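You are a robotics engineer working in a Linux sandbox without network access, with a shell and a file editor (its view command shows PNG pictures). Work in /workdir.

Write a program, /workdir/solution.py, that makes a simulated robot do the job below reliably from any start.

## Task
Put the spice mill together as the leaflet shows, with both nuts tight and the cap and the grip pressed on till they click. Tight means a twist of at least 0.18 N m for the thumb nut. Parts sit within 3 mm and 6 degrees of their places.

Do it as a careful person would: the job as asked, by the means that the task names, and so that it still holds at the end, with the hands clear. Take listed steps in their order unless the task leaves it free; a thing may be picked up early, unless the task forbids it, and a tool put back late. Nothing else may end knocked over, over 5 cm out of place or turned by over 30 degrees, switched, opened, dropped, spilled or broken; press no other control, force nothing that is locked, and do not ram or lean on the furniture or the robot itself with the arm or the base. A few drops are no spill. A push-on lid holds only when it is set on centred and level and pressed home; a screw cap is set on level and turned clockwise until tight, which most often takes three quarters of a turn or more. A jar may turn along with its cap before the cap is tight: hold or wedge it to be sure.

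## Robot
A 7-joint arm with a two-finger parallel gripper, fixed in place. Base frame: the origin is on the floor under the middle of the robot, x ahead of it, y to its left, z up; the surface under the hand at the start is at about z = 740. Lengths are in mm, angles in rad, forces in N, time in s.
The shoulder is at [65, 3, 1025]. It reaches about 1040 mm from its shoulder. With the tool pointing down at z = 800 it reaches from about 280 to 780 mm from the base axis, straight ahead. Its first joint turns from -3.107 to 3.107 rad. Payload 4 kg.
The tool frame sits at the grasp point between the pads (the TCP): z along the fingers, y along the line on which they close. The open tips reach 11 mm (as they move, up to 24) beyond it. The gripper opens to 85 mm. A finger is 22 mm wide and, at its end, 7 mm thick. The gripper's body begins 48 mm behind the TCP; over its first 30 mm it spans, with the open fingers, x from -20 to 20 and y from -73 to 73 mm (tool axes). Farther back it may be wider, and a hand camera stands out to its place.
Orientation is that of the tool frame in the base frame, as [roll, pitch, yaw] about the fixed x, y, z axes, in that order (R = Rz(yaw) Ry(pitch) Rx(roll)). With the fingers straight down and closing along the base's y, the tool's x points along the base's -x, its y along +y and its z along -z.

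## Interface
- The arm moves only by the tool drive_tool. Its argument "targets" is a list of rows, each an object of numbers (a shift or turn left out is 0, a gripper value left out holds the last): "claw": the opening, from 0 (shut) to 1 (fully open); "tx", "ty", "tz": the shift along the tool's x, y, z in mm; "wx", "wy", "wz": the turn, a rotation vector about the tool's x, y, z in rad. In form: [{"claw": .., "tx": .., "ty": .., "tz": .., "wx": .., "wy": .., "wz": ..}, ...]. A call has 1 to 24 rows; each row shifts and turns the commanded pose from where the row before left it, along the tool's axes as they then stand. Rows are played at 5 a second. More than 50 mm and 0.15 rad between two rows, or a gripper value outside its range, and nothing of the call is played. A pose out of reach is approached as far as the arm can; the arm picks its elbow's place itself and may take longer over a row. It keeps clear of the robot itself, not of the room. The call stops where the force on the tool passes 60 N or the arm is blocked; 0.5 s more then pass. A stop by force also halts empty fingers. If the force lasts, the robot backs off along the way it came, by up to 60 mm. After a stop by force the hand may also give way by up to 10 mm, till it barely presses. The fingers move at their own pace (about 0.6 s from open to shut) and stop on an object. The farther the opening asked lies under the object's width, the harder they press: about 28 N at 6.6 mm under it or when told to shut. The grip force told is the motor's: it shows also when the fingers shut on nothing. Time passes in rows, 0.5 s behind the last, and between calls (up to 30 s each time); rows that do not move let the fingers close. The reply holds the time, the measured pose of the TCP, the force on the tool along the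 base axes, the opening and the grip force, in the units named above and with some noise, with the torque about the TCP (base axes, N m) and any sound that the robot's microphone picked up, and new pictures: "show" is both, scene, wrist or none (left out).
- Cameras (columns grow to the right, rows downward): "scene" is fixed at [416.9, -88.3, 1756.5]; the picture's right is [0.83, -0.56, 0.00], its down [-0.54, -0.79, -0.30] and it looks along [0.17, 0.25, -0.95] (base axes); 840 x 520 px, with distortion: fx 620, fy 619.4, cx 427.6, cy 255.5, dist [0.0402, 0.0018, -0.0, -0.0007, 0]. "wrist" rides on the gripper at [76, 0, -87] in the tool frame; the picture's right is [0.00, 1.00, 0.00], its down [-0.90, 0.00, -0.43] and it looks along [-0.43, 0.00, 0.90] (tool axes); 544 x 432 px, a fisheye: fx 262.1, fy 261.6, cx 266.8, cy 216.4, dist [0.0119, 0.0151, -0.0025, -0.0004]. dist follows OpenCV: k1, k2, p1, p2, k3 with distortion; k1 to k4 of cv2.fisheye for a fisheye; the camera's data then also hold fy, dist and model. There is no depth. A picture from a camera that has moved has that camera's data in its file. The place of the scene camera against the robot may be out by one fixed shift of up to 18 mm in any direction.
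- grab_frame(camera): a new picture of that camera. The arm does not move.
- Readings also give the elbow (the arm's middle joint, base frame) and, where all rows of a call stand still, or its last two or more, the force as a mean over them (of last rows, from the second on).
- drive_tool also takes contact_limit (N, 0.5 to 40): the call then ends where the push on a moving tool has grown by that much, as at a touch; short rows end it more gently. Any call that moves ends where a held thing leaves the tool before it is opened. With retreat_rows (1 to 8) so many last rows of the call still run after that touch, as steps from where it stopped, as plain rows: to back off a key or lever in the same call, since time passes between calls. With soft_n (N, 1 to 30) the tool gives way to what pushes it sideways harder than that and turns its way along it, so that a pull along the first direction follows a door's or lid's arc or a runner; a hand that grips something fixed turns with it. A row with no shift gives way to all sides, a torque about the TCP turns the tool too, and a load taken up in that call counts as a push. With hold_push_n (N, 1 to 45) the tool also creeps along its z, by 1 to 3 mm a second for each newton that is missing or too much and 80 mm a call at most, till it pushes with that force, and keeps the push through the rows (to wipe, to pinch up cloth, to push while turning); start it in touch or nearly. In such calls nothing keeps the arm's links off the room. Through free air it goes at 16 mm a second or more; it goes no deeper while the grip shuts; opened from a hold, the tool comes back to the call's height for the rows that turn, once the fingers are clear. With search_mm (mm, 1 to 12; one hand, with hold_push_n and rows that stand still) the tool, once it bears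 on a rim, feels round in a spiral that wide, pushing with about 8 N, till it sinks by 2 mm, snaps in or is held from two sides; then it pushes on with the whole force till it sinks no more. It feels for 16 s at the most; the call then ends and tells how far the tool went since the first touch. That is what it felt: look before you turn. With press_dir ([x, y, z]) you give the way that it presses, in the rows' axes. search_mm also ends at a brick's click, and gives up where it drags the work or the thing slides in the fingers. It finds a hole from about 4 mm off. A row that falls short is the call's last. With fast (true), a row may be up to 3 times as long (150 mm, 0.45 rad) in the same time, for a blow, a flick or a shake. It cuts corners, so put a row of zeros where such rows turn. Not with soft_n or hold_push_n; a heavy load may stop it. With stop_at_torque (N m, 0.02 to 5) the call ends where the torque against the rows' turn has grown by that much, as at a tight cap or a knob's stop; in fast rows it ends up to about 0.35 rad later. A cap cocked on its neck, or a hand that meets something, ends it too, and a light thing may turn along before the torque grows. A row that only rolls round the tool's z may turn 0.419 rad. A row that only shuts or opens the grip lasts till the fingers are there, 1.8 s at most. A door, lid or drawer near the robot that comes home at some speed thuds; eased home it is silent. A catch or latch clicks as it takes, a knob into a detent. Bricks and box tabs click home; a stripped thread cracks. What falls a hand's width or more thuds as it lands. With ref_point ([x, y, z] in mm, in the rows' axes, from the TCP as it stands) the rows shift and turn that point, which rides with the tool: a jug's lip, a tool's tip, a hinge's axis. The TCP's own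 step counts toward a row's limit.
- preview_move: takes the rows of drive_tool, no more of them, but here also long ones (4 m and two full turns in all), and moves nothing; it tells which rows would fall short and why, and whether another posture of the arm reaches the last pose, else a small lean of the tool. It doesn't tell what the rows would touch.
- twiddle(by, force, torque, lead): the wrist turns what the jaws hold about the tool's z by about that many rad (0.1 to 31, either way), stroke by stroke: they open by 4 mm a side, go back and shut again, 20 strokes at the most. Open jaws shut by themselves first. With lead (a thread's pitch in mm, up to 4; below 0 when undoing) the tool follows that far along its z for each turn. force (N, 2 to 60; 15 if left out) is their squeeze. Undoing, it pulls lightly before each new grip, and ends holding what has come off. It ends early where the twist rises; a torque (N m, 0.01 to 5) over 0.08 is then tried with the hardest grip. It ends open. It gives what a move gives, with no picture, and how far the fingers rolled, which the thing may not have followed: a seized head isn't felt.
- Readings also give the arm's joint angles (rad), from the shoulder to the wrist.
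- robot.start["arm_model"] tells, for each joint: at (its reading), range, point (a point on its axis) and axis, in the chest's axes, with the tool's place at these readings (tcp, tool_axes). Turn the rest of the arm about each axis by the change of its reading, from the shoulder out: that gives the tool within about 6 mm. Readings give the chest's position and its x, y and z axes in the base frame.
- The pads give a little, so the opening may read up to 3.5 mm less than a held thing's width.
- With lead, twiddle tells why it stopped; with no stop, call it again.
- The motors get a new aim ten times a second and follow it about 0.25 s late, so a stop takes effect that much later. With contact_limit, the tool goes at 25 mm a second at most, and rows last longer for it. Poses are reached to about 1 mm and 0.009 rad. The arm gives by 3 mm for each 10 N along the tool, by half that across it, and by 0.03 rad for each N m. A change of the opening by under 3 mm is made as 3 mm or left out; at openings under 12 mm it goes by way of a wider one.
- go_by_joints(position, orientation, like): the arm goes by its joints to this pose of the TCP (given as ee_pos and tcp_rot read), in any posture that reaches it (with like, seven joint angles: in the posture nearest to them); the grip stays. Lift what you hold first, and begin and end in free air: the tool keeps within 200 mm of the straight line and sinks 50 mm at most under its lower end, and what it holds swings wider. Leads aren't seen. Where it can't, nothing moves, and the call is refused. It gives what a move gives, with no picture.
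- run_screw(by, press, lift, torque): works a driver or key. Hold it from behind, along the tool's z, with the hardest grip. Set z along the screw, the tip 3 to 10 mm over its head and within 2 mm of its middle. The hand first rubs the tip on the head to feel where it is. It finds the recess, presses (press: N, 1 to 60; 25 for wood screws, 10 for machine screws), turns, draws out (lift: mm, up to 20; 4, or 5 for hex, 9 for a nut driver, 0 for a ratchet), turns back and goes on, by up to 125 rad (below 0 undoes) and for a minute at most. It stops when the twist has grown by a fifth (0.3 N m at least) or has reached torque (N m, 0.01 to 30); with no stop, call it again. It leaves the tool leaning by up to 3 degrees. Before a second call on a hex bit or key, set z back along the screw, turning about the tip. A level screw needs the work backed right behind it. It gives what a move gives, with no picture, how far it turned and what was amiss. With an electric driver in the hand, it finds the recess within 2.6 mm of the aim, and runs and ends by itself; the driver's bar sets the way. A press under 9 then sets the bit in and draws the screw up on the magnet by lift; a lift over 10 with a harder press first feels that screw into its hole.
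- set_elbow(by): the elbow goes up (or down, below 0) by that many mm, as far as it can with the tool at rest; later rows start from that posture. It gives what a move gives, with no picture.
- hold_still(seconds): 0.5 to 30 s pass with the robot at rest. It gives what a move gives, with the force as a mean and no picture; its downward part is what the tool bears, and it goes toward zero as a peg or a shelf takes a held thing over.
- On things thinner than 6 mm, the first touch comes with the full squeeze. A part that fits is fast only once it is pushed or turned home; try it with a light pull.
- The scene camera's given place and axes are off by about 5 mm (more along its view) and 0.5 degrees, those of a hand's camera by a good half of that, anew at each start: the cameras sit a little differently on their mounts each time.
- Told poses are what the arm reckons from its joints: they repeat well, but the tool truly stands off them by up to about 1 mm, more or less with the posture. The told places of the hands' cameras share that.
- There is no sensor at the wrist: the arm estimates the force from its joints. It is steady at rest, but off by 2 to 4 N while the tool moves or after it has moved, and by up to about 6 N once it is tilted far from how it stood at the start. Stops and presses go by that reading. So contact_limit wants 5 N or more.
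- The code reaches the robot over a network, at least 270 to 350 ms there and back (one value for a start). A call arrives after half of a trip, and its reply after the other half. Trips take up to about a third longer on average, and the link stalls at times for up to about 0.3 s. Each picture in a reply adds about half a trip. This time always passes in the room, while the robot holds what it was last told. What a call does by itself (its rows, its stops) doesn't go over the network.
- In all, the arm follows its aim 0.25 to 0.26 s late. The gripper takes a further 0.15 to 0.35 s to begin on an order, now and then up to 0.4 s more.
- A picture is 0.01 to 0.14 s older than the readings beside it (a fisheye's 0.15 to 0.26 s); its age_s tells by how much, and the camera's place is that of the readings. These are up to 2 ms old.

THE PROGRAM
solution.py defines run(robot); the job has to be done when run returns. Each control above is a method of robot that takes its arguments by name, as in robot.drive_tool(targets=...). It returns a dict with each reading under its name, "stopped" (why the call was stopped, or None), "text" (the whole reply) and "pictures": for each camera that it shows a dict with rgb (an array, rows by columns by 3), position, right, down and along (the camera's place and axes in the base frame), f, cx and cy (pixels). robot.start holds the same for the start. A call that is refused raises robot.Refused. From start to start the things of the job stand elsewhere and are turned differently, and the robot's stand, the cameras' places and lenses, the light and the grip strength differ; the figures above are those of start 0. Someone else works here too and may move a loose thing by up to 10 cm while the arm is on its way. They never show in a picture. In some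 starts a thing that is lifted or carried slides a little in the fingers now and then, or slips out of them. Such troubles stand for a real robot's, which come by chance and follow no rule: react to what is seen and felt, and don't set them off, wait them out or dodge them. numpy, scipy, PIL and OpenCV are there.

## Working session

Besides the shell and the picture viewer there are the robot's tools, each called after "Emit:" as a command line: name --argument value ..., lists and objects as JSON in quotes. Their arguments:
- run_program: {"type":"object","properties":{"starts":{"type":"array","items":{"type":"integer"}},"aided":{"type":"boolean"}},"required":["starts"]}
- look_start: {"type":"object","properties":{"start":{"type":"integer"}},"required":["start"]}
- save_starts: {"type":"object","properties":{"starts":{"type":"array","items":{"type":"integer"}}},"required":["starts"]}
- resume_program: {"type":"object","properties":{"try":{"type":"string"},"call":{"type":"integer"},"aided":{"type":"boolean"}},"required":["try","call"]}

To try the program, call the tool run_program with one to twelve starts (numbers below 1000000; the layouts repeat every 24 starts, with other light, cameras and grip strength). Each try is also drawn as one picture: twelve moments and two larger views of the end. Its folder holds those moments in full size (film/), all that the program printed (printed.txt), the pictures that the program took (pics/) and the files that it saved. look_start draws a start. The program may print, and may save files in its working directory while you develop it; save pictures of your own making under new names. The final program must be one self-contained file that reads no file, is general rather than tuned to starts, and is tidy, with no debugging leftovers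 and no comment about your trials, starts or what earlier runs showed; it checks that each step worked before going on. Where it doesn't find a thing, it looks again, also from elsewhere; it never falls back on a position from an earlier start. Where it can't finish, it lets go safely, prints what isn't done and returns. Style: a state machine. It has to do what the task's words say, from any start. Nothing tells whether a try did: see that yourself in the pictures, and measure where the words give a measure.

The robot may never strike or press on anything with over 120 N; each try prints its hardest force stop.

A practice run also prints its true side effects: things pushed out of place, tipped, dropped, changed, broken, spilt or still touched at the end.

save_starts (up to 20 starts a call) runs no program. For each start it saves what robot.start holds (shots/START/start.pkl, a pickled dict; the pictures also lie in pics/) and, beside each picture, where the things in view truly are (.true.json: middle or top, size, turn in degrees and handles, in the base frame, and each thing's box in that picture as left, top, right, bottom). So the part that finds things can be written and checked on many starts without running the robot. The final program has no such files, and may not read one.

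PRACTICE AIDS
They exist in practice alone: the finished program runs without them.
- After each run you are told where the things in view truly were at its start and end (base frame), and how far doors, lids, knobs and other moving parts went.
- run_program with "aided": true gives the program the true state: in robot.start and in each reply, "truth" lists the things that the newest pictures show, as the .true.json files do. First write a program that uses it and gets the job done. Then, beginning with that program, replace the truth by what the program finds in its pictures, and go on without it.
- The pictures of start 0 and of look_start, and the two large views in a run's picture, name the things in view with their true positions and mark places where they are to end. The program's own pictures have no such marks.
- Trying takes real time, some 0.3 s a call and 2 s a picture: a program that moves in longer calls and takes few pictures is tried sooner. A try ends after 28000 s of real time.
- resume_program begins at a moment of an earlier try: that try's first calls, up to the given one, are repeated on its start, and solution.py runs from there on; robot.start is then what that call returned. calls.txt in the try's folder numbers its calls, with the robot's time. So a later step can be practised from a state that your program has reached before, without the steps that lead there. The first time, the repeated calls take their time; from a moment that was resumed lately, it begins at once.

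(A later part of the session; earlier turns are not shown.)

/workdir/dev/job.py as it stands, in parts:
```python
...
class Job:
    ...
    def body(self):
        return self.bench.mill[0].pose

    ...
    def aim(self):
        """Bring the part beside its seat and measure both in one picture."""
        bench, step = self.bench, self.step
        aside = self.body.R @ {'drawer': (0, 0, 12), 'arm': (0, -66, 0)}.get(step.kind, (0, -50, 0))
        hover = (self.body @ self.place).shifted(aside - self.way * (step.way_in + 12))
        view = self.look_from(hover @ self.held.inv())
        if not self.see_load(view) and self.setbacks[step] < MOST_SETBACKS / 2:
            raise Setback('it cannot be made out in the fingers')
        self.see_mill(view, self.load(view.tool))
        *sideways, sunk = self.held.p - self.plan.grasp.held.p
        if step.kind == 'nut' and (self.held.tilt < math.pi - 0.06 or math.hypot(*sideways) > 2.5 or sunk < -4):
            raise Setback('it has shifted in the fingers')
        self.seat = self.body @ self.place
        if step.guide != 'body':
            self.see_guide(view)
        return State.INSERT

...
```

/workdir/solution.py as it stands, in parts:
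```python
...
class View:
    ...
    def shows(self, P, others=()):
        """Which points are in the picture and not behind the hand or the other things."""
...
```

```bash
cd /workdir/dev; cat bench.py; cat mk.py
```

```text
# ---------------------------------------------------------------- the table

# The heights of the mill's flat tops, on which a part that falls may stay.
LEDGES = (13.5, 70, 82, 95, 146)


class Bench:
    """What is known to stand on the table: the trays, the spindle's socket, the loose parts, and the mill from its
    body up; also where the step's part has been looked for, and grasped at, in vain."""

    def __init__(self):
        self.trays, self.sockets, self.loose, self.mill = {}, [], [], []
        self.frame, self.false_leads, self.foiled = None, [], []

    def things(self, but=None):
        return [t for t in self.loose + self.mill if t is not but]

    def forget(self, thing):
        self.loose = [t for t in self.loose if t is not thing]

    def points(self, but=None):
        rims = [t.pose(t.shape.edge_points) for t in self.trays.values()]
        return np.vstack(rims + [t.points for t in self.things(but) + self.sockets])

    def set_frame(self):
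        """Put the table's frame midway between the trays, with x pointing away from the robot."""
        a, b = (t.pose.p for t in self.trays.values())
        ahead = np.cross(a - b, UP)
        self.frame = upright([*(a + b)[:2] / 2, TABLE], heading(ahead * (ahead @ a)))

    @property
    def depth(self):
        """How far along the frame's x the table is known to be free; the leaflet leans back from there."""
        return max(160, *(self.frame.inv()(t.pose.p)[0] + 120 for t in self.trays.values()))

    def floor_at(self, P):
        return TABLE + TRAY_FLOOR * np.any([t.spans(P) for t in self.trays.values()], axis=0)

    def covers(self, P):
        """Whether points lie over the part of the table that is worked on, in front of the leaflet."""
        if self.frame is None:
            return (P[..., 0] > 0) & (np.linalg.norm(P[..., :2], axis=-1) > 350)
        x, y, _ = np.moveaxis(self.frame.inv()(P), -1, 0)
        return (x > -420) & (x < self.depth - 5) & (abs(y) < 620)

    def grid(self, centre, radius, size):
        steps = spread(-radius, radius, size)
        P = np.array([[centre[0] + x, centre[1] + y, 0] for x in steps for y in steps if math.hypot(x, y) < radius])
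        P[:, 2] = self.floor_at(P)
        return P[self.covers(P)]

    def room(self, bulk, pose, points):
        """How far a bulk at a pose stays from the points, the table and the leaflet, up to 20 mm."""
        corners = pose(bulk.corners)
        x, _, z = self.frame.inv()(corners).T
        return min(bulk.gap(pose.inv()(points)), (corners[:, 2] - self.floor_at(corners)).min(),
                   (self.depth + 0.6 * z - x).min())

    def search(self, view, kind, ways, centre, radius):
        """The best of the sightings, or None."""
        fits = self.sightings(view, kind, ways, centre, radius)
        for body, rise in itertools.product(self.mill[:1], LEDGES):
            fits += self.sightings(view, kind, ways, body.pose.p, 110, rise)
        for thing, share in zip(fits, self.novelty(view, fits)):
            thing.match *= share
        return self.likeliest([view], fits, self.things())

    def novelty(self, view, fits):
        """For each fit, from 0 to 1, how far its match stands without the edges that known things account for."""
        trays = [t for t in self.trays.values() if all(t.kind != thing.kind for thing in fits)]
        known = [edge_support(view, t, self.things(but=t)) for t in self.things() + trays if fits]
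        for thing in fits:
            uv, normal, support = edge_support(view, thing, self.things())
            own = np.ones(len(uv), bool)
            for pixels, normals, _ in known:
                own &= ~((np.linalg.norm(uv[:, None] - pixels, axis=2) < 3) & (abs(normal @ normals.T) > 0.9)).any(1)
            usual = support.sum() / max(len(support), 1) + 1e-9
            yield min((support[own].sum() / usual + 5) / (own.sum() + 5), 1.0) ** 2

    def sightings(self, view, kind, ways, centre, radius, rise=0.0):
        """Fits in a picture of a kind of thing that rests near a centre, raised by `rise`, and is not known yet."""
        shape, others = SHAPES[kind], self.things() + self.sockets * (kind != 'spindle')
        size = 80 if np.ptp([shape.lo, shape.hi], axis=0)[:2].max() > 90 else 40
        paint = 'brown' if kind == 'body' else collections.Counter(shape.skin_paints).most_common(1)[0][0]
        probes = np.array([[x, y, shape.middle[2]] for x in spread(-0.6, 0.6, 0.05) * size
                           for y in spread(-0.6, 0.6, 0.05) * size])
        cells = self.grid(centre, radius, size) + UP * rise
        cells = [cell for cell in cells[view.shows(cells)]
                 if (1.2 * size) ** 2 * sample(view.paints[paint], view.pixels(cell + probes)).mean()
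                 > min(0.1 * shape.radius ** 2, 0.3 * size ** 2)]
        fits = []
        for R in ways:
            seeds = [t for cell in cells for t in headings(view, resting(kind, R, cell, cell[2]))]
            rough = (t for _, t in sorted((slide(view, t, 0.6 * size) for t in seeds), key=lambda s: -s[0]))
            rough = (t for t in rough if self.covers(t.middle) and share_shown(view, t, others) > 0.4)
            seeds = [resting(kind, t.pose.R, t.middle, self.floor_at(t.middle) + rise)
                     for t in itertools.islice(rough, 40)]
            fits += [t for t in spot(view, seeds, 8, others, keep=4) if not any(t.overlaps(o) for o in others)
                     and (not rise or any(t.touches(o) for o in others))]
        for thing in fits:
            thing.match *= ramp(share_shown(view, thing, others), 0.3, 0.7) * paint_match(view, thing, others)
        return [t for t in fits if all(np.linalg.norm(t.middle - p) > 12 for p in self.false_leads)]

    def on_floor(self, thing):
        return -1 < (thing.points[:, 2] - self.floor_at(thing.points)).min() < 2

    def likeliest(self, views, fits, others):
        """Of several fits, the one that accounts for the most edges; upright and borne by something are favoured."""
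        def evidence(thing):
            length = sum(len(seen_edges(view, thing, others)[0]) for view in views)
            favour = 1.25 if thing.pose.tilt < 0.1 else 1 + 0.08 * thing.pose.R[2, 2]
            borne = self.on_floor(thing) or any(thing.touches(o) for o in others)
            return (thing.match - 0.25) * length ** 0.75 * favour * (1 if borne else 0.7)

        return max(fits, key=evidence, default=None)

    def fit_askew(self, views, rough):
        """The best fit of a thing that may lie any way round, raised or tilted on something, near a rough sighting."""
        others = self.things(but=rough)

        def turned(R):
            return rough.at(Pose(rough.middle - R @ rough.shape.middle, R))

        def rocked(thing, angle):
            return [thing.at(thing.pose.turned(a * axis, thing.middle)) for axis in np.eye(3) for a in (-angle, angle)]

        def refit(thing):
            return fit(views, thing, (5, 5, 5, 0.15, 0.15, 0.15), others, (6, 4, 3, 2))

        turns = [turn(UP * yaw) @ R for R in rests(rough.kind) for yaw in spread(0, 2 * math.pi, 0.2)]
        turns += list(Rotation.random(900 if rough.kind in REPEATS else 250, random_state=0).as_matrix())
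        span, near = 16 + 0.15 * rough.shape.radius, 3 + 0.1 * rough.shape.radius
        pool = unlike([float_about(views, turned(R), span, TABLE, 2) for R in turns], 30)
        for angle, most in ((0.22, 20), (0.15, 14), (0.08, 10)):
            pool += [t for thing in pool for t in rocked(thing, angle)]
            pool = unlike([float_about(views, thing, near, TABLE) for thing in pool], most)
        fits = [refit(thing) for thing in [rough] + pool]
        best = self.likeliest(views, fits, others)
        centre = best.pose(best.shape.skin_points.mean(0))
        flips = [best.at(best.pose.turned(math.pi * axis, centre)) for axis in best.pose.R.T]
        fits += [refit(float_about(views, flip, near, TABLE)[1]) for flip in flips]
        best = self.likeliest(views, fits, others)
        return self.settled(climb(best, lambda t: rocked(t, min(5 / t.shape.radius, 0.25)), refit))

    def settled(self, thing):
        """A fit that is nearly flat on the floor made exactly so, and a round thing spun till its y axis is level."""
        pose, axis = thing.pose, thing.pose.R[:, 2]
        if thing.kind not in REPEATS:
            pose = Pose(pose.p, turn(UP * heading(axis)) @ turn(Y * pose.tilt))
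        if abs(axis[2]) > 0.997 and self.on_floor(thing):
            R = swing(axis, UP * axis[2]) @ pose.R
            pose = resting(thing.kind, R, thing.middle, self.floor_at(thing.middle)).pose
        return Thing(thing.kind, pose, thing.match)

    def follow_trays(self, view):
        """See whether a tray has been moved; what stands on it has then gone along."""
        for kind, old in self.trays.items():
            stays = fit_outline(view, old).match
            if stays > 0.5 or view.shows(old.points).mean() < 0.5:
                continue
            fits = [fit_outline(view, t) for t in self.sightings(view, kind, rests(kind), old.middle, 130)]
            new = max(fits, key=lambda t: t.match, default=None)
            trace('tray', kind, stays, new and (new.match, new.pose.p - old.pose.p))
            if new and new.match > max(2 * stays, 0.35) and np.linalg.norm(new.pose.p - old.pose.p) > 15:
                pose = upright(new.pose.p, old.pose.yaw + wrap(new.pose.yaw - old.pose.yaw, math.pi))
                self.trays[kind] = old.at(pose)
                for things in (self.loose, self.sockets):
                    things[:] = [carried([t], old.pose, pose)[0] if old.spans(t.middle) else t for t in things]


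# ---------------------------------------------------------------- grasps

# Where the pads meet a part: the point midway between them, the width there, half the height that they can
# touch, how far below the point the tips go, the direction in which they close (None: any across its axis)
# and how far out of level that may be.
Hold = collections.namedtuple('Hold', 'point width band depth across banks', defaults=(None, (0.0,)))
BANKS = (0.0, -0.1, 0.1, -0.2, 0.2, -0.3, 0.3)
LEANS = (0.0, *(s * a for a in (0.08, 0.15, 0.22, 0.3, 0.4, 0.55, 0.7, 0.85, 1.0) for s in (-1, 1)))
HOLDS = {
    'body': [Hold((0, 0, 54), 58, 14, 14, Y)],
    'drawer': [Hold((0, -41.5, 19.8), 17.5, 5, 15, X)],
    'deck': [Hold((x, 0, 6), 64, 6, 4.6, X) for x in (-49.9, 49.9)],
    'ring': [Hold((0, 0, 15), 54, 5, 3.6)],
    'spindle': [Hold((0, 0, 66), 9.8, 12, 11)],
    'hopper': [Hold((0, 0, 35), 57.9, 9, 13)],
    'nut': [Hold((0, 0, 9.5), 25.3, 5, 7)],
    'cover': [Hold((0, 0, 4), 58, 4, 2.6)],
    'collar': [Hold((0, 0, 4.85), 23.8, 4.85, 3.45)],
    'arm': [Hold((0, 0, 4.85), 21.8, 4.85, 3.45, Y)],
    'cap': [Hold((0, 0, 6.5), 17.9, 6.5, 4.5)],
    'grip': [Hold((0, 0, 23.6), 28, 6, 14)],
}
# Holds that are good only for moving a part to a free spot.
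SPARE_HOLDS = {
    'drawer': [hold for side in (-1, 1) for hold in (Hold((26 * side, 0, 24), 50.3, 10, 10, Y),
                                                     Hold((48.5 * side, 0, 26), 4.7, 8, 10, X))],
    'deck': [Hold((0, 0, 6), 58.2, 6, 4.6, Y)],
    'arm': [Hold((36, 0, 4.45), 11.5, 4.45, 3, Y, BANKS), Hold((CRANK, 0, 15), 5.8, 4, 4),
            Hold((36, 0, 4.45), 8.9, 2, 6, UP)],
    **{kind: [Hold(SHAPES[kind].middle, SHAPES[kind].hi[2], 2, 8, UP, BANKS)]
       for kind in ('ring', 'nut', 'cover', 'collar', 'cap', 'grip')},
}
TIP_ROOM = 1.4

# A grasp: the tool's pose, the part's pose in the tool once the fingers have closed, and the hold.
Grasp = collections.namedtuple('Grasp', 'tool held hold')
Plan = collections.namedtuple('Plan', 'grasp opening goal')


def backed_off(tool, by):
    return tool.shifted(-by * tool.R[:, 2])


def alike(kind, pose):
    """The poses in which a part looks the same as in this one."""
    repeats = REPEATS.get(kind, 24)
    return [pose @ upright((0, 0, 0), 2 * math.pi * k / repeats) for k in range(repeats)]


def grasps(part, hold, floor):
    """The ways to close the fingers on a part's hold with their tips above the floor and the part's own foot."""
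    point, axis, tip = part.pose(hold.point), part.pose.R[:, 2], tip_reach(hold.width)
    if hold.across is not None:
        closings = [side * part.pose.R @ hold.across for side in (-1, 1)]
    elif abs(axis[2]) > 0.8:
        closings = [part.pose.R @ level(a) for a in np.arange(24) * math.pi / 12]
    else:
        closings = [side * turn(axis * bank) @ unit(np.cross(UP, axis)) for side in (-1, 1) for bank in BANKS]
    corners = np.array([[x, y, tip] for x in (-11, 11) for y in (-hold.width / 2 - 5, hold.width / 2 + 5)])
    band = point + np.outer(spread(-hold.band, hold.band, 0.5), axis)
    slants = [(lean, 0) for lean in LEANS] + [(lean, 9) for lean in LEANS if abs(lean) > 0.6 and axis[2] < -0.8]
    for y, (lean, further), bank in itertools.product([y for y in closings if abs(y[2]) < 0.4], slants, hold.banks):
        up = unit(UP - y * y[2])
        z = turn(y * lean) @ -up
        deep = Pose(point + z * (hold.depth - tip + further), np.array([np.cross(y, z), y, z]).T)
        if z @ axis < -0.3:
            sunk = -hold.depth - ((deep(corners) - point) @ axis).min() - 3 * (axis[2] < 0.8)
            deep = deep.shifted(axis * max(sunk, 0))
        banked = deep.turned(deep.R[:, 0] * bank, point)
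        least = max(floor + TIP_ROOM - banked(corners)[:, 2].min(), 0) / up[2]
        for shallower in np.arange(0, max(hold.depth - 2, 1), 3):
            square, tool = (pose.shifted(up * (least + shallower)) for pose in (deep, banked))
            x, _, depth = square.inv()(band).T
            if np.count_nonzero((abs(x) < 10) & (depth < tip - (2 if shallower else 0.7))) < 6:
                break
            awkwardness = abs(lean) + 1.5 * (abs(bank) + abs(y[2])) + 0.1 * shallower + 0.03 * further
            yield Grasp(tool, square.inv() @ part.pose, hold), awkwardness


def plan_move(arm, bench, part, goals, steepest, holds):
    """The handiest grasp by which a part can be set at one of the goals, with the tool leaning `steepest` at most."""
    others = bench.points(but=part)
    everything = np.vstack([others, part.points])
    present_roll = arm.lean_and_roll(arm.aim)[1]
    goal_ups = np.array([goal.R[2] for goal in goals])

    def fits(tool):
        return all(arm.reaches(pose) for pose in (tool, backed_off(tool, 55), tool.shifted(UP * 20)))

    def foiled(tool):
        return sum(np.linalg.norm(tool.p - old.p) < 8 and abs(tool.R[:, 1] @ old.R[:, 1]) > 0.85
                   and tool.R[:, 2] @ old.R[:, 2] > 0.98 for old in bench.foiled)

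    def crowding(room):
        return 0.03 * max(12 - room, 0) if room > 0.8 else math.inf

    def room_for(tool, opening, points):
        hand = hand_shape(round(opening))
        return min(hand.gap(tool.inv()(points)), bench.room(hand, tool, points[:0]) * 8)

    def goals_for(grasp):
        _, bank, down = (goal_ups @ grasp.held.R.T).T
        return [goals[k] for k in np.flatnonzero((abs(bank) < 0.06) & (-down >= math.cos(steepest)))]

    def best_goal(grasp, opening):
        options = []
        for goal in goals_for(grasp):
            tool = goal @ grasp.held.inv()
            if room_for(tool, opening, others[:0]) > 0.8 and fits(tool):
                lean, roll = arm.lean_and_roll(tool)
                room = min(room_for(tool, o, others) for o in (grasp.hold.width, opening))
                options.append((crowding(room) + 0.12 * abs(roll) + 0.3 * np.linalg.norm(lean), goal))
        return min(options, key=lambda o: o[0], default=(math.inf, None))

    queue = []
    for hold in holds:
        for grasp, awkwardness in grasps(part, hold, bench.floor_at(part.pose(hold.point))):
            if goals_for(grasp):
                roll = arm.lean_and_roll(grasp.tool)[1]
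                cost = awkwardness + 0.1 * abs(roll) + 0.02 * abs(roll - present_roll) + 0.5 * foiled(grasp.tool)
                queue.append((cost, len(queue), grasp, None))
    heapq.heapify(queue)
    while queue:
        cost, index, grasp, opening = heapq.heappop(queue)
        if opening:
            price, goal = best_goal(grasp, opening)
            if price < math.inf:
                return Plan(grasp, opening, goal)
        elif fits(grasp.tool):
            closed = room_for(grasp.tool, grasp.hold.width, others)
            price, opening = min((crowding(min(closed, room_for(grasp.tool, o, everything))) + extra, o)
                                 for o, extra in ((grasp.hold.width + 18, 0), (grasp.hold.width + 9, 0.05)))
            if price < math.inf:
                heapq.heappush(queue, (cost + price, index, grasp, opening))
    return None
import sys,pickle,base64,glob,re
src=''.join(open(f).read() for f in ('geo0.py','parts.py','sight.py','arm.py','bench.py','job.py'))
if sys.argv[1:2]==['final']:
    src=''.join(l for l in src.splitlines(True) if not l.lstrip().startswith('trace('))
else:
    res=''
    if len(sys.argv)>2 and sys.argv[1]!='exp':
        S=pickle.load(open(glob.glob('../runs/%s*/states.pkl'%sys.argv[1])[0],'rb'))[0]
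        keys=[k for k in S if k[0]==int(sys.argv[2]) and (len(sys.argv)<4 or k[1]==sys.argv[3])]; print(keys)
        res=base64.b64encode(pickle.dumps((keys[0][0],S[keys[0]]))).decode()
    src+='\nRESUME=%r\n'%res+open('devtail.py').read()
if sys.argv[1:2]==['exp']: src+=open(sys.argv[2]).read()
open('../solution.py','w').write(src)
```

```bash
cd /workdir/dev; for f in geo0 parts sight arm bench job; do cp $f.py ${f}_e.txt; done; python mk.py final; cd ..; python -m py_compile solution.py && echo ok; grep -c trace solution.py; awk 'length>120' solution.py | wc -l; wc solution.py; head -20 solution.py; python -m pyflakes solution.py 2>&1 | head; python - <<'E'
import ast,re,collections
src=open('/workdir/solution.py').read()
t=ast.parse(src)
names=collections.Counter(re.findall(r'[A-Za-z_][A-Za-z_0-9]*',src))
for n in ast.walk(t):
    if isinstance(n,(ast.FunctionDef,ast.ClassDef)) and names[n.name]<2 and names[n.name.upper()]<2: print('unused def',n.name)
    if isinstance(n,ast.Name) and isinstance(n.ctx,ast.Store) and names[n.id]<2: print('unused var',n.id,n.lineno)
    if isinstance(n,(ast.Import,ast.ImportFrom)):
        for a in n.names:
            if names[a.asname or a.name]<2: print('unused import',a.name)
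# locals assigned but never read
for f in ast.walk(t):
    if isinstance(f,ast.FunctionDef):
        st={n.id for n in ast.walk(f) if isinstance(n,ast.Name) and isinstance(n.ctx,ast.Store)}
        ld={n.id for n in ast.walk(f) if isinstance(n,ast.Name) and isinstance(n.ctx,ast.Load)}
        args={a.arg for a in f.args.args}-{'self'}
        for v in (st|args)-ld-{'_'}: print('unread',f.name,v)
E
grep -n '#' solution.py | grep -v -- '-----' | cut -c1-150
```

```text
ok
0
0
  2237  13687 110925 solution.py
import collections
import contextlib
import enum
import functools
import heapq
import itertools
import math
import re

import cv2
import numpy as np
from scipy.optimize import minimize
from scipy.spatial.transform import Rotation

X, Y, UP = np.eye(3)


# ---------------------------------------------------------------- geometry

def unit(v):
python3.13: No module named pyflakes
unused def __matmul__
unused def __call__
unread outline gap
unread outline eye
unread aim bench
352:# How often a thing repeats in one turn about its upright axis; 0 for a round one.
355:# The ways in which a thing can rest on a flat top, as turns in degrees about its x and y.
1039:# The heights of the mill's flat tops, on which a part that falls may stay.
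1208:# Where the pads meet a part: the point midway between them, the width there, half the height that they can
1209:# touch, how far below the point the tips go, the direction in which they close (None: any across its axis)
1210:# and how far out of level that may be.
1228:# Holds that are good only for moving a part to a free spot.
1240:# A grasp: the tool's pose, the part's pose in the tool once the fingers have closed, and the hold.
1345:# A step of the leaflet: the part, its seat on the body, the length of its straight way in, how far above the seat
1346:# it stops until it is screwed or pressed home, the part that guides it, and the point of that part which it meets.
1367:# How a part is pushed in: the force, how far past its seat the tool aims, and how short of the seat is near enough.
1369:# The crank hangs down by its play on the square, and gives way so easily that a grip which misses the pin
1370:# holds the tool back by little more than this.
1372:# A nut that is held wider than this is held on the crests of its knurl, and would roll off them.
1374:# How far beside its stud or pin a part is set, try by try, until it goes on.
1376:# How a fallen part is let go to right it: its tilt, and its height above the table.
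```

```bash
cd /workdir/dev; python - <<'E'
s=open('geo0.py').read()
doc='''"""Puts the spice mill together as its leaflet shows.

The parts are found by fitting their shapes to the cameras' pictures. The state machine in Job takes them, in the
leaflet's order, through LOCATE, PICK, LIFT, AIM, INSERT, a fastening state where they need one, and CHECK.
Any setback leads to RECOVER. Lengths are in mm, angles in rad, forces in N and twists in N m.
"""

'''
if not s.startswith('"""'): open('geo0.py','w').write(doc+s)
j=open('job.py').read()
old='''        bench, step = self.bench, self.step
        aside = self.body.R @ {'drawer\''''
assert j.count(old)==1
j=j.replace(old,'''        step = self.step
        aside = self.body.R @ {'drawer\'''')
open('job.py','w').write(j)
E
python mk.py final; cd ..; python -m py_compile solution.py && echo ok; grep -c trace solution.py; awk 'length>120' solution.py | wc -l; md5sum solution.py
```

```text
ok
0
0
513c57f34e740df0c84b168b04c9f389  solution.py
```

Emit:
run_program --starts '[274,275,276,277,278,279,280,281]'

```text
start 274: the program ran to its end; ended at 1063 s after 260 calls; force stops 0; side effects: none; picture: runs/034_start274/film.png
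truly, at the start (base frame, mm): spice mill body middle [681.0, -11.0, 792.0], turned -31.0 degrees; spice catcher middle [651.0, 280.0, 762.0], turned -83.0 degrees; mill deck middle [752.0, 253.0, 756.0], turned -83.0 degrees; grinding ring middle [579.0, 170.0, 755.0], turned -83.0 degrees; grinding spindle middle [665.0, 171.0, 805.0], turned -83.0 degrees; brass hopper middle [744.0, -270.0, 767.0], turned -90.0 degrees; hopper cover middle [654.0, -210.0, 750.0], turned -90.0 degrees; red collar middle [654.0, -290.0, 750.0], turned -90.0 degrees; crank arm middle [562.0, -229.0, 756.0], turned -90.0 degrees; thumb nut middle [561.0, 309.0, 752.0], turned -83.0 degrees; thumb nut middle [569.0, 247.0, 752.0], turned -83.0 degrees; spindle cap middle [654.0, -350.0, 753.0], turned -90.0 degrees; crank grip middle [580.0, -455.0, 753.0], turned -31.0 degrees; teal mill tray middle [661.0, 241.0, 749.0], turned -83.0 degrees
truly, at the end (base frame, mm): spice mill body middle [556.0, -13.0, 792.0], turned -92.0 degrees; spice catcher middle [542.0, -12.0, 771.0], turned -92.0 degrees; mill deck middle [557.0, -13.0, 821.0], turned -92.0 degrees; brass hopper middle [556.0, -13.0, 854.0], turned -92.0 degrees; hopper cover middle [556.0, -13.0, 881.0], turned -61.0 degrees; red collar middle [556.0, -13.0, 891.0], turned -69.0 degrees; crank arm middle [556.0, -51.0, 905.0], turned -91.0 degrees; thumb nut middle [554.0, -81.0, 843.0], turned 172.0 degrees; thumb nut middle [558.0, 55.0, 843.0], turned -151.0 degrees; spindle cap middle [556.0, -14.0, 915.0], turned -33.0 degrees; crank grip middle [555.0, -90.0, 920.0], turned -81.0 degrees; teal mill tray middle [661.0, 241.0, 749.0], turned -83.0 degrees; blue mill tray middle [652.0, -270.0, 746.0], turned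 -90.0 degrees
first thumb nut: the fingers did not close on it
The mill is put together.

start 275: the program ran to its end; ended at 1138 s after 276 calls; force stops 0; side effects: none; picture: runs/034_start275/film.png
truly, at the start (base frame, mm): spice mill body middle [608.0, -87.0, 792.0], turned -166.0 degrees; spice catcher middle [640.0, 204.0, 762.0], turned -82.0 degrees; mill deck middle [741.0, 179.0, 756.0], turned -82.0 degrees; grinding ring middle [570.0, 93.0, 755.0], turned -82.0 degrees; grinding spindle middle [655.0, 95.0, 805.0], turned -82.0 degrees; brass hopper middle [744.0, -370.0, 767.0], turned -90.0 degrees; hopper cover middle [654.0, -310.0, 750.0], turned -90.0 degrees; red collar middle [654.0, -390.0, 750.0], turned -90.0 degrees; crank arm middle [606.0, -557.0, 751.0], turned -120.0 degrees; thumb nut middle [550.0, 232.0, 752.0], turned -82.0 degrees; thumb nut middle [559.0, 170.0, 752.0], turned -82.0 degrees; spindle cap middle [654.0, -450.0, 753.0], turned -90.0 degrees; crank grip middle [540.0, -419.0, 759.0], turned 2.0 degrees; teal mill tray middle [650.0, 165.0, 749.0], turned -82.0 degrees
truly, at the end (base frame, mm): spice mill body middle [553.0, -104.0, 792.0], turned -102.0 degrees; spice catcher middle [541.0, -101.0, 771.0], turned -102.0 degrees; mill deck middle [552.0, -103.0, 821.0], turned -102.0 degrees; grinding ring middle [552.0, -103.0, 822.0], turned -119.0 degrees; brass hopper middle [552.0, -103.0, 854.0], turned -102.0 degrees; hopper cover middle [552.0, -103.0, 881.0], turned -63.0 degrees; red collar middle [552.0, -103.0, 891.0], turned -77.0 degrees; crank arm middle [545.0, -140.0, 906.0], turned -101.0 degrees; thumb nut middle [539.0, -170.0, 843.0], turned 160.0 degrees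; thumb nut middle [566.0, -37.0, 843.0], turned -162.0 degrees; spindle cap middle [551.0, -103.0, 915.0], turned -57.0 degrees; crank grip middle [538.0, -178.0, 920.0], turned -68.0 degrees; teal mill tray middle [650.0, 165.0, 749.0], turned -82.0 degrees; blue mill tray middle [652.0, -370.0, 746.0], turned -90.0 degrees
hopper cover: it is not home
red collar: it is not home
The mill is put together.

start 276: the program ran to its end; ended at 1102 s after 266 calls; force stops 0; side effects: none; picture: runs/034_start276/film.png
truly, at the start (base frame, mm): spice mill body middle [670.0, 32.0, 792.0], turned -30.0 degrees; spice catcher middle [668.0, 326.0, 762.0], turned -91.0 degrees; mill deck middle [764.0, 285.0, 756.0], turned -91.0 degrees; grinding ring middle [581.0, 227.0, 755.0], turned -91.0 degrees; grinding spindle middle [666.0, 216.0, 805.0], turned -91.0 degrees; brass hopper middle [744.0, -220.0, 767.0], turned -90.0 degrees; hopper cover middle [654.0, -160.0, 750.0], turned -90.0 degrees; red collar middle [654.0, -240.0, 750.0], turned -90.0 degrees; crank arm middle [600.0, -405.0, 751.0], turned -143.0 degrees; thumb nut middle [583.0, 367.0, 752.0], turned -91.0 degrees; thumb nut middle [582.0, 305.0, 752.0], turned -91.0 degrees; spindle cap middle [654.0, -300.0, 753.0], turned -90.0 degrees; crank grip middle [497.0, -242.0, 753.0], turned 73.0 degrees; blue mill tray middle [652.0, -220.0, 746.0], turned -90.0 degrees; tea towel middle [442.0, -549.0, 764.0], its own corners [[556.0, -565.0, 741.0], [463.0, -520.0, 741.0], [324.0, -595.0, 741.0], [390.0, -508.0, 741.0]], 19% lying open
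truly, at the end (base frame, mm): spice mill body middle [562.0, 37.0, 792.0], turned -86.0 degrees; spice catcher middle [549.0, 36.0, 771.0], turned -86.0 degrees; mill deck middle [562.0, 36.0, 821.0], turned -86.0 degrees; grinding ring middle [563.0, 36.0, 822.0], turned -143.0 degrees; brass hopper middle [562.0, 36.0, 854.0], turned -86.0 degrees; hopper cover middle [562.0, 36.0, 881.0], turned -50.0 degrees; red collar middle [563.0, 35.0, 891.0], turned -64.0 degrees; crank arm middle [566.0, -2.0, 905.0], turned -85.0 degrees; thumb nut middle [557.0, 104.0, 843.0], turned 173.0 degrees; thumb nut middle [567.0, -31.0, 843.0], turned -137.0 degrees; spindle cap middle [563.0, 35.0, 915.0], turned -22.0 degrees; crank grip middle [570.0, -41.0, 919.0], turned 133.0 degrees; blue mill tray middle [652.0, -220.0, 746.0], turned -90.0 degrees; teal mill tray middle [672.0, 286.0, 749.0], turned -91.0 degrees
grinding ring: something is in the way of the fingers
crank grip: the arm has come to a limit
The mill is put together.

start 277: the program ran to its end; ended at 1085 s after 262 calls; force stops 0; side effects: none; picture: runs/034_start277/film.png
truly, at the start (base frame, mm): spice mill body middle [711.0, 75.0, 792.0], turned 127.0 degrees; spice catcher middle [661.0, 374.0, 762.0], turned -94.0 degrees; mill deck middle [754.0, 327.0, 756.0], turned -94.0 degrees; grinding ring middle [568.0, 281.0, 755.0], turned -94.0 degrees; grinding spindle middle [652.0, 265.0, 805.0], turned -94.0 degrees; brass hopper middle [744.0, -170.0, 767.0], turned -90.0 degrees; hopper cover middle [654.0, -110.0, 750.0], turned -90.0 degrees; red collar middle [654.0, -190.0, 750.0], turned -90.0 degrees; crank arm middle [584.0, -147.0, 756.0], turned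 103.0 degrees; thumb nut middle [578.0, 420.0, 752.0], turned -94.0 degrees; thumb nut middle [574.0, 359.0, 752.0], turned -94.0 degrees; spindle cap middle [654.0, -250.0, 753.0], turned -90.0 degrees; crank grip middle [582.0, -356.0, 753.0], turned -57.0 degrees; blue mill tray middle [652.0, -170.0, 746.0], turned -90.0 degrees; teal mill tray middle [662.0, 334.0, 749.0], turned -94.0 degrees; spice mill leaflet middle [930.0, 94.0, 873.0], turned -90.0 degrees
truly, at the end (base frame, mm): spice mill body middle [557.0, 86.0, 792.0], turned -81.0 degrees; spice catcher middle [545.0, 84.0, 771.0], turned -81.0 degrees; mill deck middle [557.0, 86.0, 821.0], turned -81.0 degrees; grinding ring middle [557.0, 86.0, 822.0], turned -106.0 degrees; brass hopper middle [557.0, 86.0, 854.0], turned -81.0 degrees; hopper cover middle [557.0, 87.0, 881.0], turned -45.0 degrees; red collar middle [557.0, 87.0, 891.0], turned -65.0 degrees; crank arm middle [563.0, 50.0, 906.0], turned -80.0 degrees; thumb nut middle [568.0, 19.0, 843.0], turned -174.0 degrees; thumb nut middle [546.0, 153.0, 843.0], turned -178.0 degrees; spindle cap middle [557.0, 86.0, 915.0], turned -20.0 degrees; crank grip middle [570.0, 11.0, 920.0], turned 89.0 degrees; blue mill tray middle [652.0, -170.0, 746.0], turned -90.0 degrees; teal mill tray middle [662.0, 334.0, 749.0], turned -94.0 degrees
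first thumb nut: the fingers did not close on it
The mill is put together.

start 278: the program ran to its end; ended at 1030 s after 249 calls; force stops 0; side effects: none; picture: runs/034_start278/film.png
truly, at the start (base frame, mm): spice mill body middle [706.0, 28.0, 792.0], turned -28.0 degrees; spice catcher middle [664.0, 338.0, 762.0], turned -94.0 degrees; mill deck middle [757.0, 291.0, 756.0], turned -94.0 degrees; grinding ring middle [572.0, 244.0, 755.0], turned -94.0 degrees; grinding spindle middle [656.0, 228.0, 805.0], turned -94.0 degrees; brass hopper middle [752.0, -216.0, 767.0], turned -90.0 degrees; hopper cover middle [662.0, -156.0, 750.0], turned -90.0 degrees; red collar middle [661.0, -236.0, 750.0], turned -90.0 degrees; crank arm middle [570.0, -174.0, 756.0], turned -90.0 degrees; thumb nut middle [581.0, 383.0, 752.0], turned -94.0 degrees; thumb nut middle [577.0, 321.0, 752.0], turned -94.0 degrees; spindle cap middle [661.0, -296.0, 753.0], turned -90.0 degrees; crank grip middle [560.0, -435.0, 753.0], turned 106.0 degrees; blue mill tray middle [660.0, -216.0, 746.0], turned -90.0 degrees
truly, at the end (base frame, mm): spice mill body middle [565.0, 43.0, 792.0], turned -85.0 degrees; spice catcher middle [553.0, 41.0, 771.0], turned -85.0 degrees; mill deck middle [566.0, 43.0, 821.0], turned -85.0 degrees; brass hopper middle [565.0, 43.0, 854.0], turned -86.0 degrees; hopper cover middle [565.0, 43.0, 881.0], turned -48.0 degrees; red collar middle [564.0, 43.0, 891.0], turned -63.0 degrees; crank arm middle [569.0, 6.0, 906.0], turned -83.0 degrees; thumb nut middle [570.0, -25.0, 843.0], turned 178.0 degrees; thumb nut middle [559.0, 110.0, 843.0], turned -145.0 degrees; spindle cap middle [565.0, 43.0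, 915.0], turned -38.0 degrees; crank grip middle [574.0, -33.0, 920.0], turned 27.0 degrees; blue mill tray middle [660.0, -216.0, 746.0], turned -90.0 degrees; teal mill tray middle [664.0, 298.0, 749.0], turned -94.0 degrees
The mill is put together.

start 279: the program ran to its end; ended at 1024 s after 247 calls; force stops 0; side effects: none; picture: runs/034_start279/film.png
truly, at the start (base frame, mm): spice mill body middle [506.0, 503.0, 792.0], turned -136.0 degrees; spice catcher middle [301.0, 679.0, 762.0], turned -42.0 degrees; mill deck middle [395.0, 724.0, 756.0], turned -42.0 degrees; grinding ring middle [319.0, 548.0, 755.0], turned -42.0 degrees; grinding spindle middle [383.0, 605.0, 805.0], turned -42.0 degrees; brass hopper middle [753.0, 378.0, 767.0], turned -39.0 degrees; hopper cover middle [650.0, 345.0, 750.0], turned -39.0 degrees; red collar middle [712.0, 295.0, 750.0], turned -39.0 degrees; crank arm middle [607.0, 261.0, 756.0], turned -39.0 degrees; thumb nut middle [214.0, 642.0, 752.0], turned -42.0 degrees; thumb nut middle [260.0, 601.0, 752.0], turned -42.0 degrees; spindle cap middle [759.0, 257.0, 753.0], turned -39.0 degrees; crank grip middle [699.0, 155.0, 759.0], turned -160.0 degrees
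truly, at the end (base frame, mm): spice mill body middle [403.0, 366.0, 792.0], turned -43.0 degrees; spice catcher middle [393.0, 356.0, 771.0], turned -43.0 degrees; mill deck middle [403.0, 366.0, 821.0], turned -43.0 degrees; grinding ring middle [403.0, 366.0, 822.0], turned -78.0 degrees; brass hopper middle [403.0, 367.0, 854.0], turned -43.0 degrees; hopper cover middle [403.0, 367.0, 881.0], turned -7.0 degrees; red collar middle [404.0, 368.0, 891.0], turned -19.0 degrees; crank arm middle [432.0, 342.0, 906.0], turned -42.0 degrees; thumb nut middle [354.0, 412.0, 843.0], turned -146.0 degrees; thumb nut middle [453.0, 319.0, 843.0], turned -97.0 degrees; spindle cap middle [404.0, 367.0, 915.0], turned 15.0 degrees; crank grip middle [460.0, 316.0, 920.0], turned 94.0 degrees; blue mill tray middle [695.0, 306.0, 746.0], turned -39.0 degrees; teal mill tray middle [334.0, 655.0, 749.0], turned -42.0 degrees
The mill is put together.

start 280: the program ran to its end; ended at 1051 s after 263 calls; force stops 0; side effects: none; picture: runs/034_start280/film.png
truly, at the start (base frame, mm): spice mill body middle [655.0, -89.0, 792.0], turned -90.0 degrees; spice catcher middle [667.0, 222.0, 762.0], turned -94.0 degrees; mill deck middle [761.0, 176.0, 756.0], turned -94.0 degrees; grinding ring middle [575.0, 128.0, 755.0], turned -94.0 degrees; grinding spindle middle [660.0, 113.0, 805.0], turned -94.0 degrees; brass hopper middle [744.0, -320.0, 767.0], turned -90.0 degrees; hopper cover middle [654.0, -260.0, 750.0], turned -90.0 degrees; red collar middle [654.0, -340.0, 750.0], turned -90.0 degrees; crank arm middle [495.0, -322.0, 751.0], turned 76.0 degrees; thumb nut middle [584.0, 268.0, 752.0], turned -94.0 degrees; thumb nut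 middle [580.0, 206.0, 752.0], turned -94.0 degrees; spindle cap middle [654.0, -400.0, 753.0], turned -90.0 degrees; crank grip middle [641.0, -486.0, 753.0], turned 78.0 degrees; teal mill tray middle [669.0, 182.0, 749.0], turned -94.0 degrees
truly, at the end (base frame, mm): spice mill body middle [561.0, -66.0, 792.0], turned -97.0 degrees; spice catcher middle [549.0, -64.0, 771.0], turned -97.0 degrees; mill deck middle [561.0, -67.0, 821.0], turned -97.0 degrees; brass hopper middle [560.0, -67.0, 854.0], turned -97.0 degrees; hopper cover middle [561.0, -67.0, 881.0], turned -61.0 degrees; red collar middle [561.0, -67.0, 891.0], turned -76.0 degrees; crank arm middle [556.0, -105.0, 905.0], turned -97.0 degrees; thumb nut middle [552.0, -134.0, 843.0], turned 169.0 degrees; thumb nut middle [569.0, 1.0, 843.0], turned -152.0 degrees; spindle cap middle [561.0, -68.0, 915.0], turned -41.0 degrees; crank grip middle [552.0, -143.0, 919.0], turned -81.0 degrees; teal mill tray middle [669.0, 182.0, 749.0], turned -94.0 degrees; blue mill tray middle [652.0, -320.0, 746.0], turned -90.0 degrees
The mill is put together.

start 281: the program ran to its end; ended at 1029 s after 248 calls; force stops 0; side effects: none; picture: runs/034_start281/film.png
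truly, at the start (base frame, mm): spice mill body middle [633.0, 71.0, 792.0], turned -47.0 degrees; spice catcher middle [657.0, 384.0, 762.0], turned -90.0 degrees; mill deck middle [754.0, 345.0, 756.0], turned -90.0 degrees; grinding ring middle [572.0, 283.0, 755.0], turned -90.0 degrees; grinding spindle middle [657.0, 274.0, 805.0], turned -90.0 degrees; brass hopper middle [757.0, -190.0, 767.0], turned -85.0 degrees; hopper cover middle [663.0, -138.0, 750.0], turned -85.0 degrees; red collar middle [669.0, -217.0, 750.0], turned -85.0 degrees; crank arm middle [562.0, -237.0, 756.0], turned -89.0 degrees; thumb nut middle [571.0, 423.0, 752.0], turned -90.0 degrees; thumb nut middle [572.0, 361.0, 752.0], turned -90.0 degrees; spindle cap middle [674.0, -277.0, 753.0], turned -85.0 degrees; crank grip middle [491.0, -243.0, 753.0], turned -89.0 degrees; blue mill tray middle [666.0, -198.0, 746.0], turned -85.0 degrees
truly, at the end (base frame, mm): spice mill body middle [548.0, 73.0, 792.0], turned -81.0 degrees; spice catcher middle [536.0, 71.0, 771.0], turned -81.0 degrees; mill deck middle [549.0, 72.0, 821.0], turned -82.0 degrees; grinding ring middle [549.0, 72.0, 822.0], turned -106.0 degrees; brass hopper middle [549.0, 73.0, 854.0], turned -81.0 degrees; hopper cover middle [549.0, 73.0, 881.0], turned -43.0 degrees; red collar middle [549.0, 73.0, 891.0], turned -60.0 degrees; crank arm middle [556.0, 36.0, 905.0], turned -80.0 degrees; thumb nut middle [558.0, 6.0, 843.0], turned 164.0 degrees; thumb nut middle [538.0, 140.0, 843.0], turned -134.0 degrees; spindle cap middle [549.0, 72.0, 915.0], turned -25.0 degrees; crank grip middle [562.0, -2.0, 920.0], turned -40.0 degrees; blue mill tray middle [666.0, -198.0, 746.0], turned -85.0 degrees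; teal mill tray middle [662.0, 344.0, 749.0], turned -90.0 degrees
The mill is put together.
```

View /workdir/runs/034_start275/film.png

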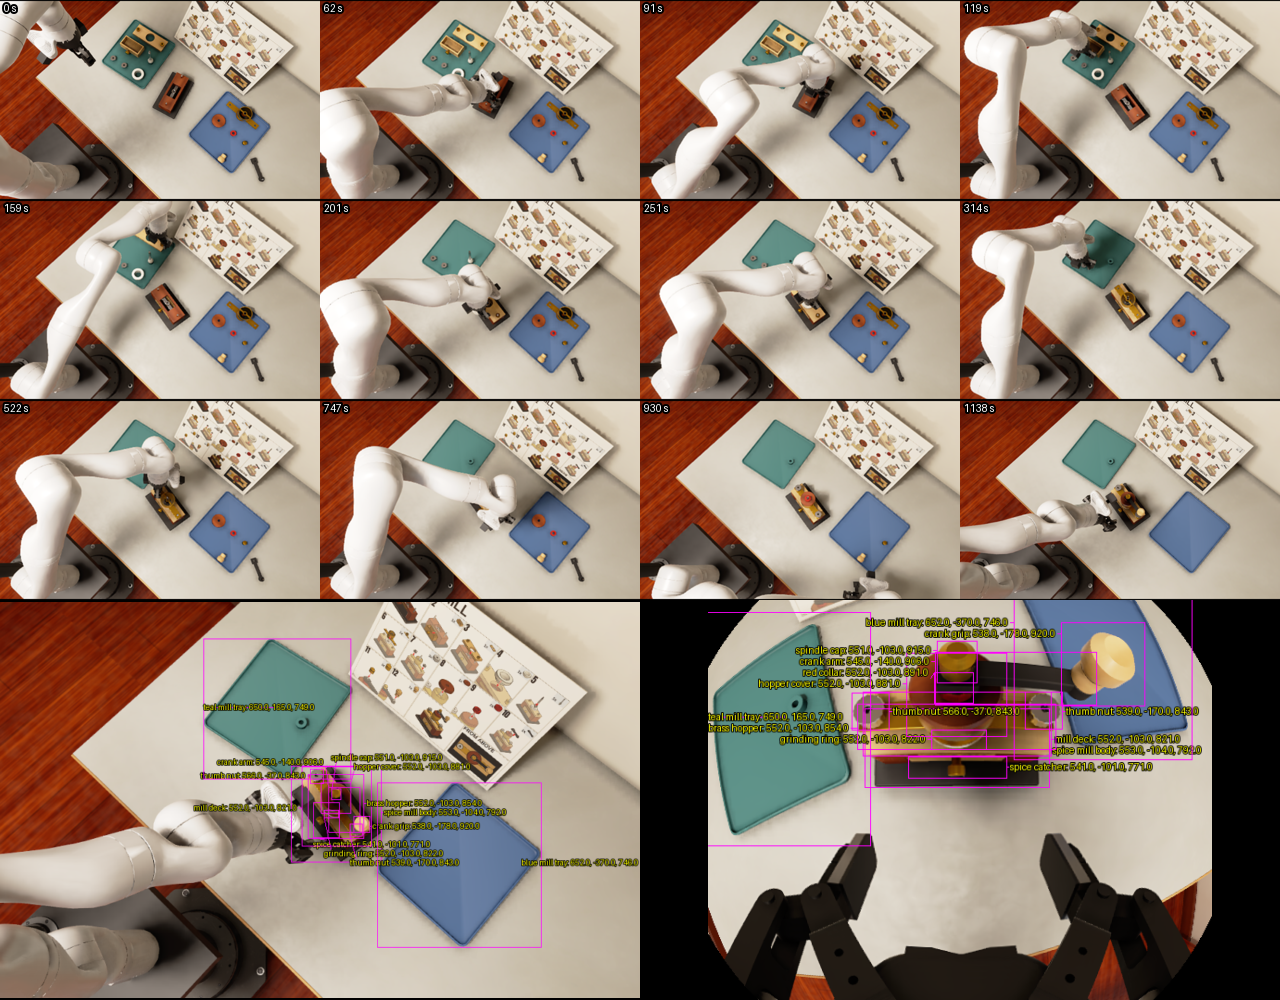

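```bash
cd /workdir/runs; ls 034_start275; grep -n twiddle 034_start275/calls.txt | cut -c1-250; sed -n 150,175p 034_start275/calls.txt | cut -c1-120
```

```text
calls.txt
film
film.png
pics
printed.txt
solution.py
115:115 398.1 s twiddle
116:116 457.6 s twiddle
117:117 521.7 s twiddle
139:139 632.6 s twiddle
140:140 705.4 s twiddle
141:141 747.3 s twiddle
150 767.5 s drive_tool
151 772.9 s drive_tool
152 776.5 s drive_tool
153 777.8 s drive_tool
154 779.1 s drive_tool
155 782.0 s drive_tool
156 783.9 s drive_tool
157 791.5 s drive_tool
158 793.0 s drive_tool
159 794.9 s drive_tool
160 796.5 s drive_tool
161 798.7 s drive_tool
162 803.0 s drive_tool
163 807.0 s drive_tool
164 811.0 s drive_tool
165 819.7 s drive_tool
166 822.4 s drive_tool
167 824.9 s drive_tool
168 826.5 s drive_tool
169 828.5 s drive_tool
170 830.2 s drive_tool
171 836.4 s drive_tool
172 837.4 s drive_tool
173 840.9 s drive_tool
174 842.1 s drive_tool
175 843.4 s drive_tool
```

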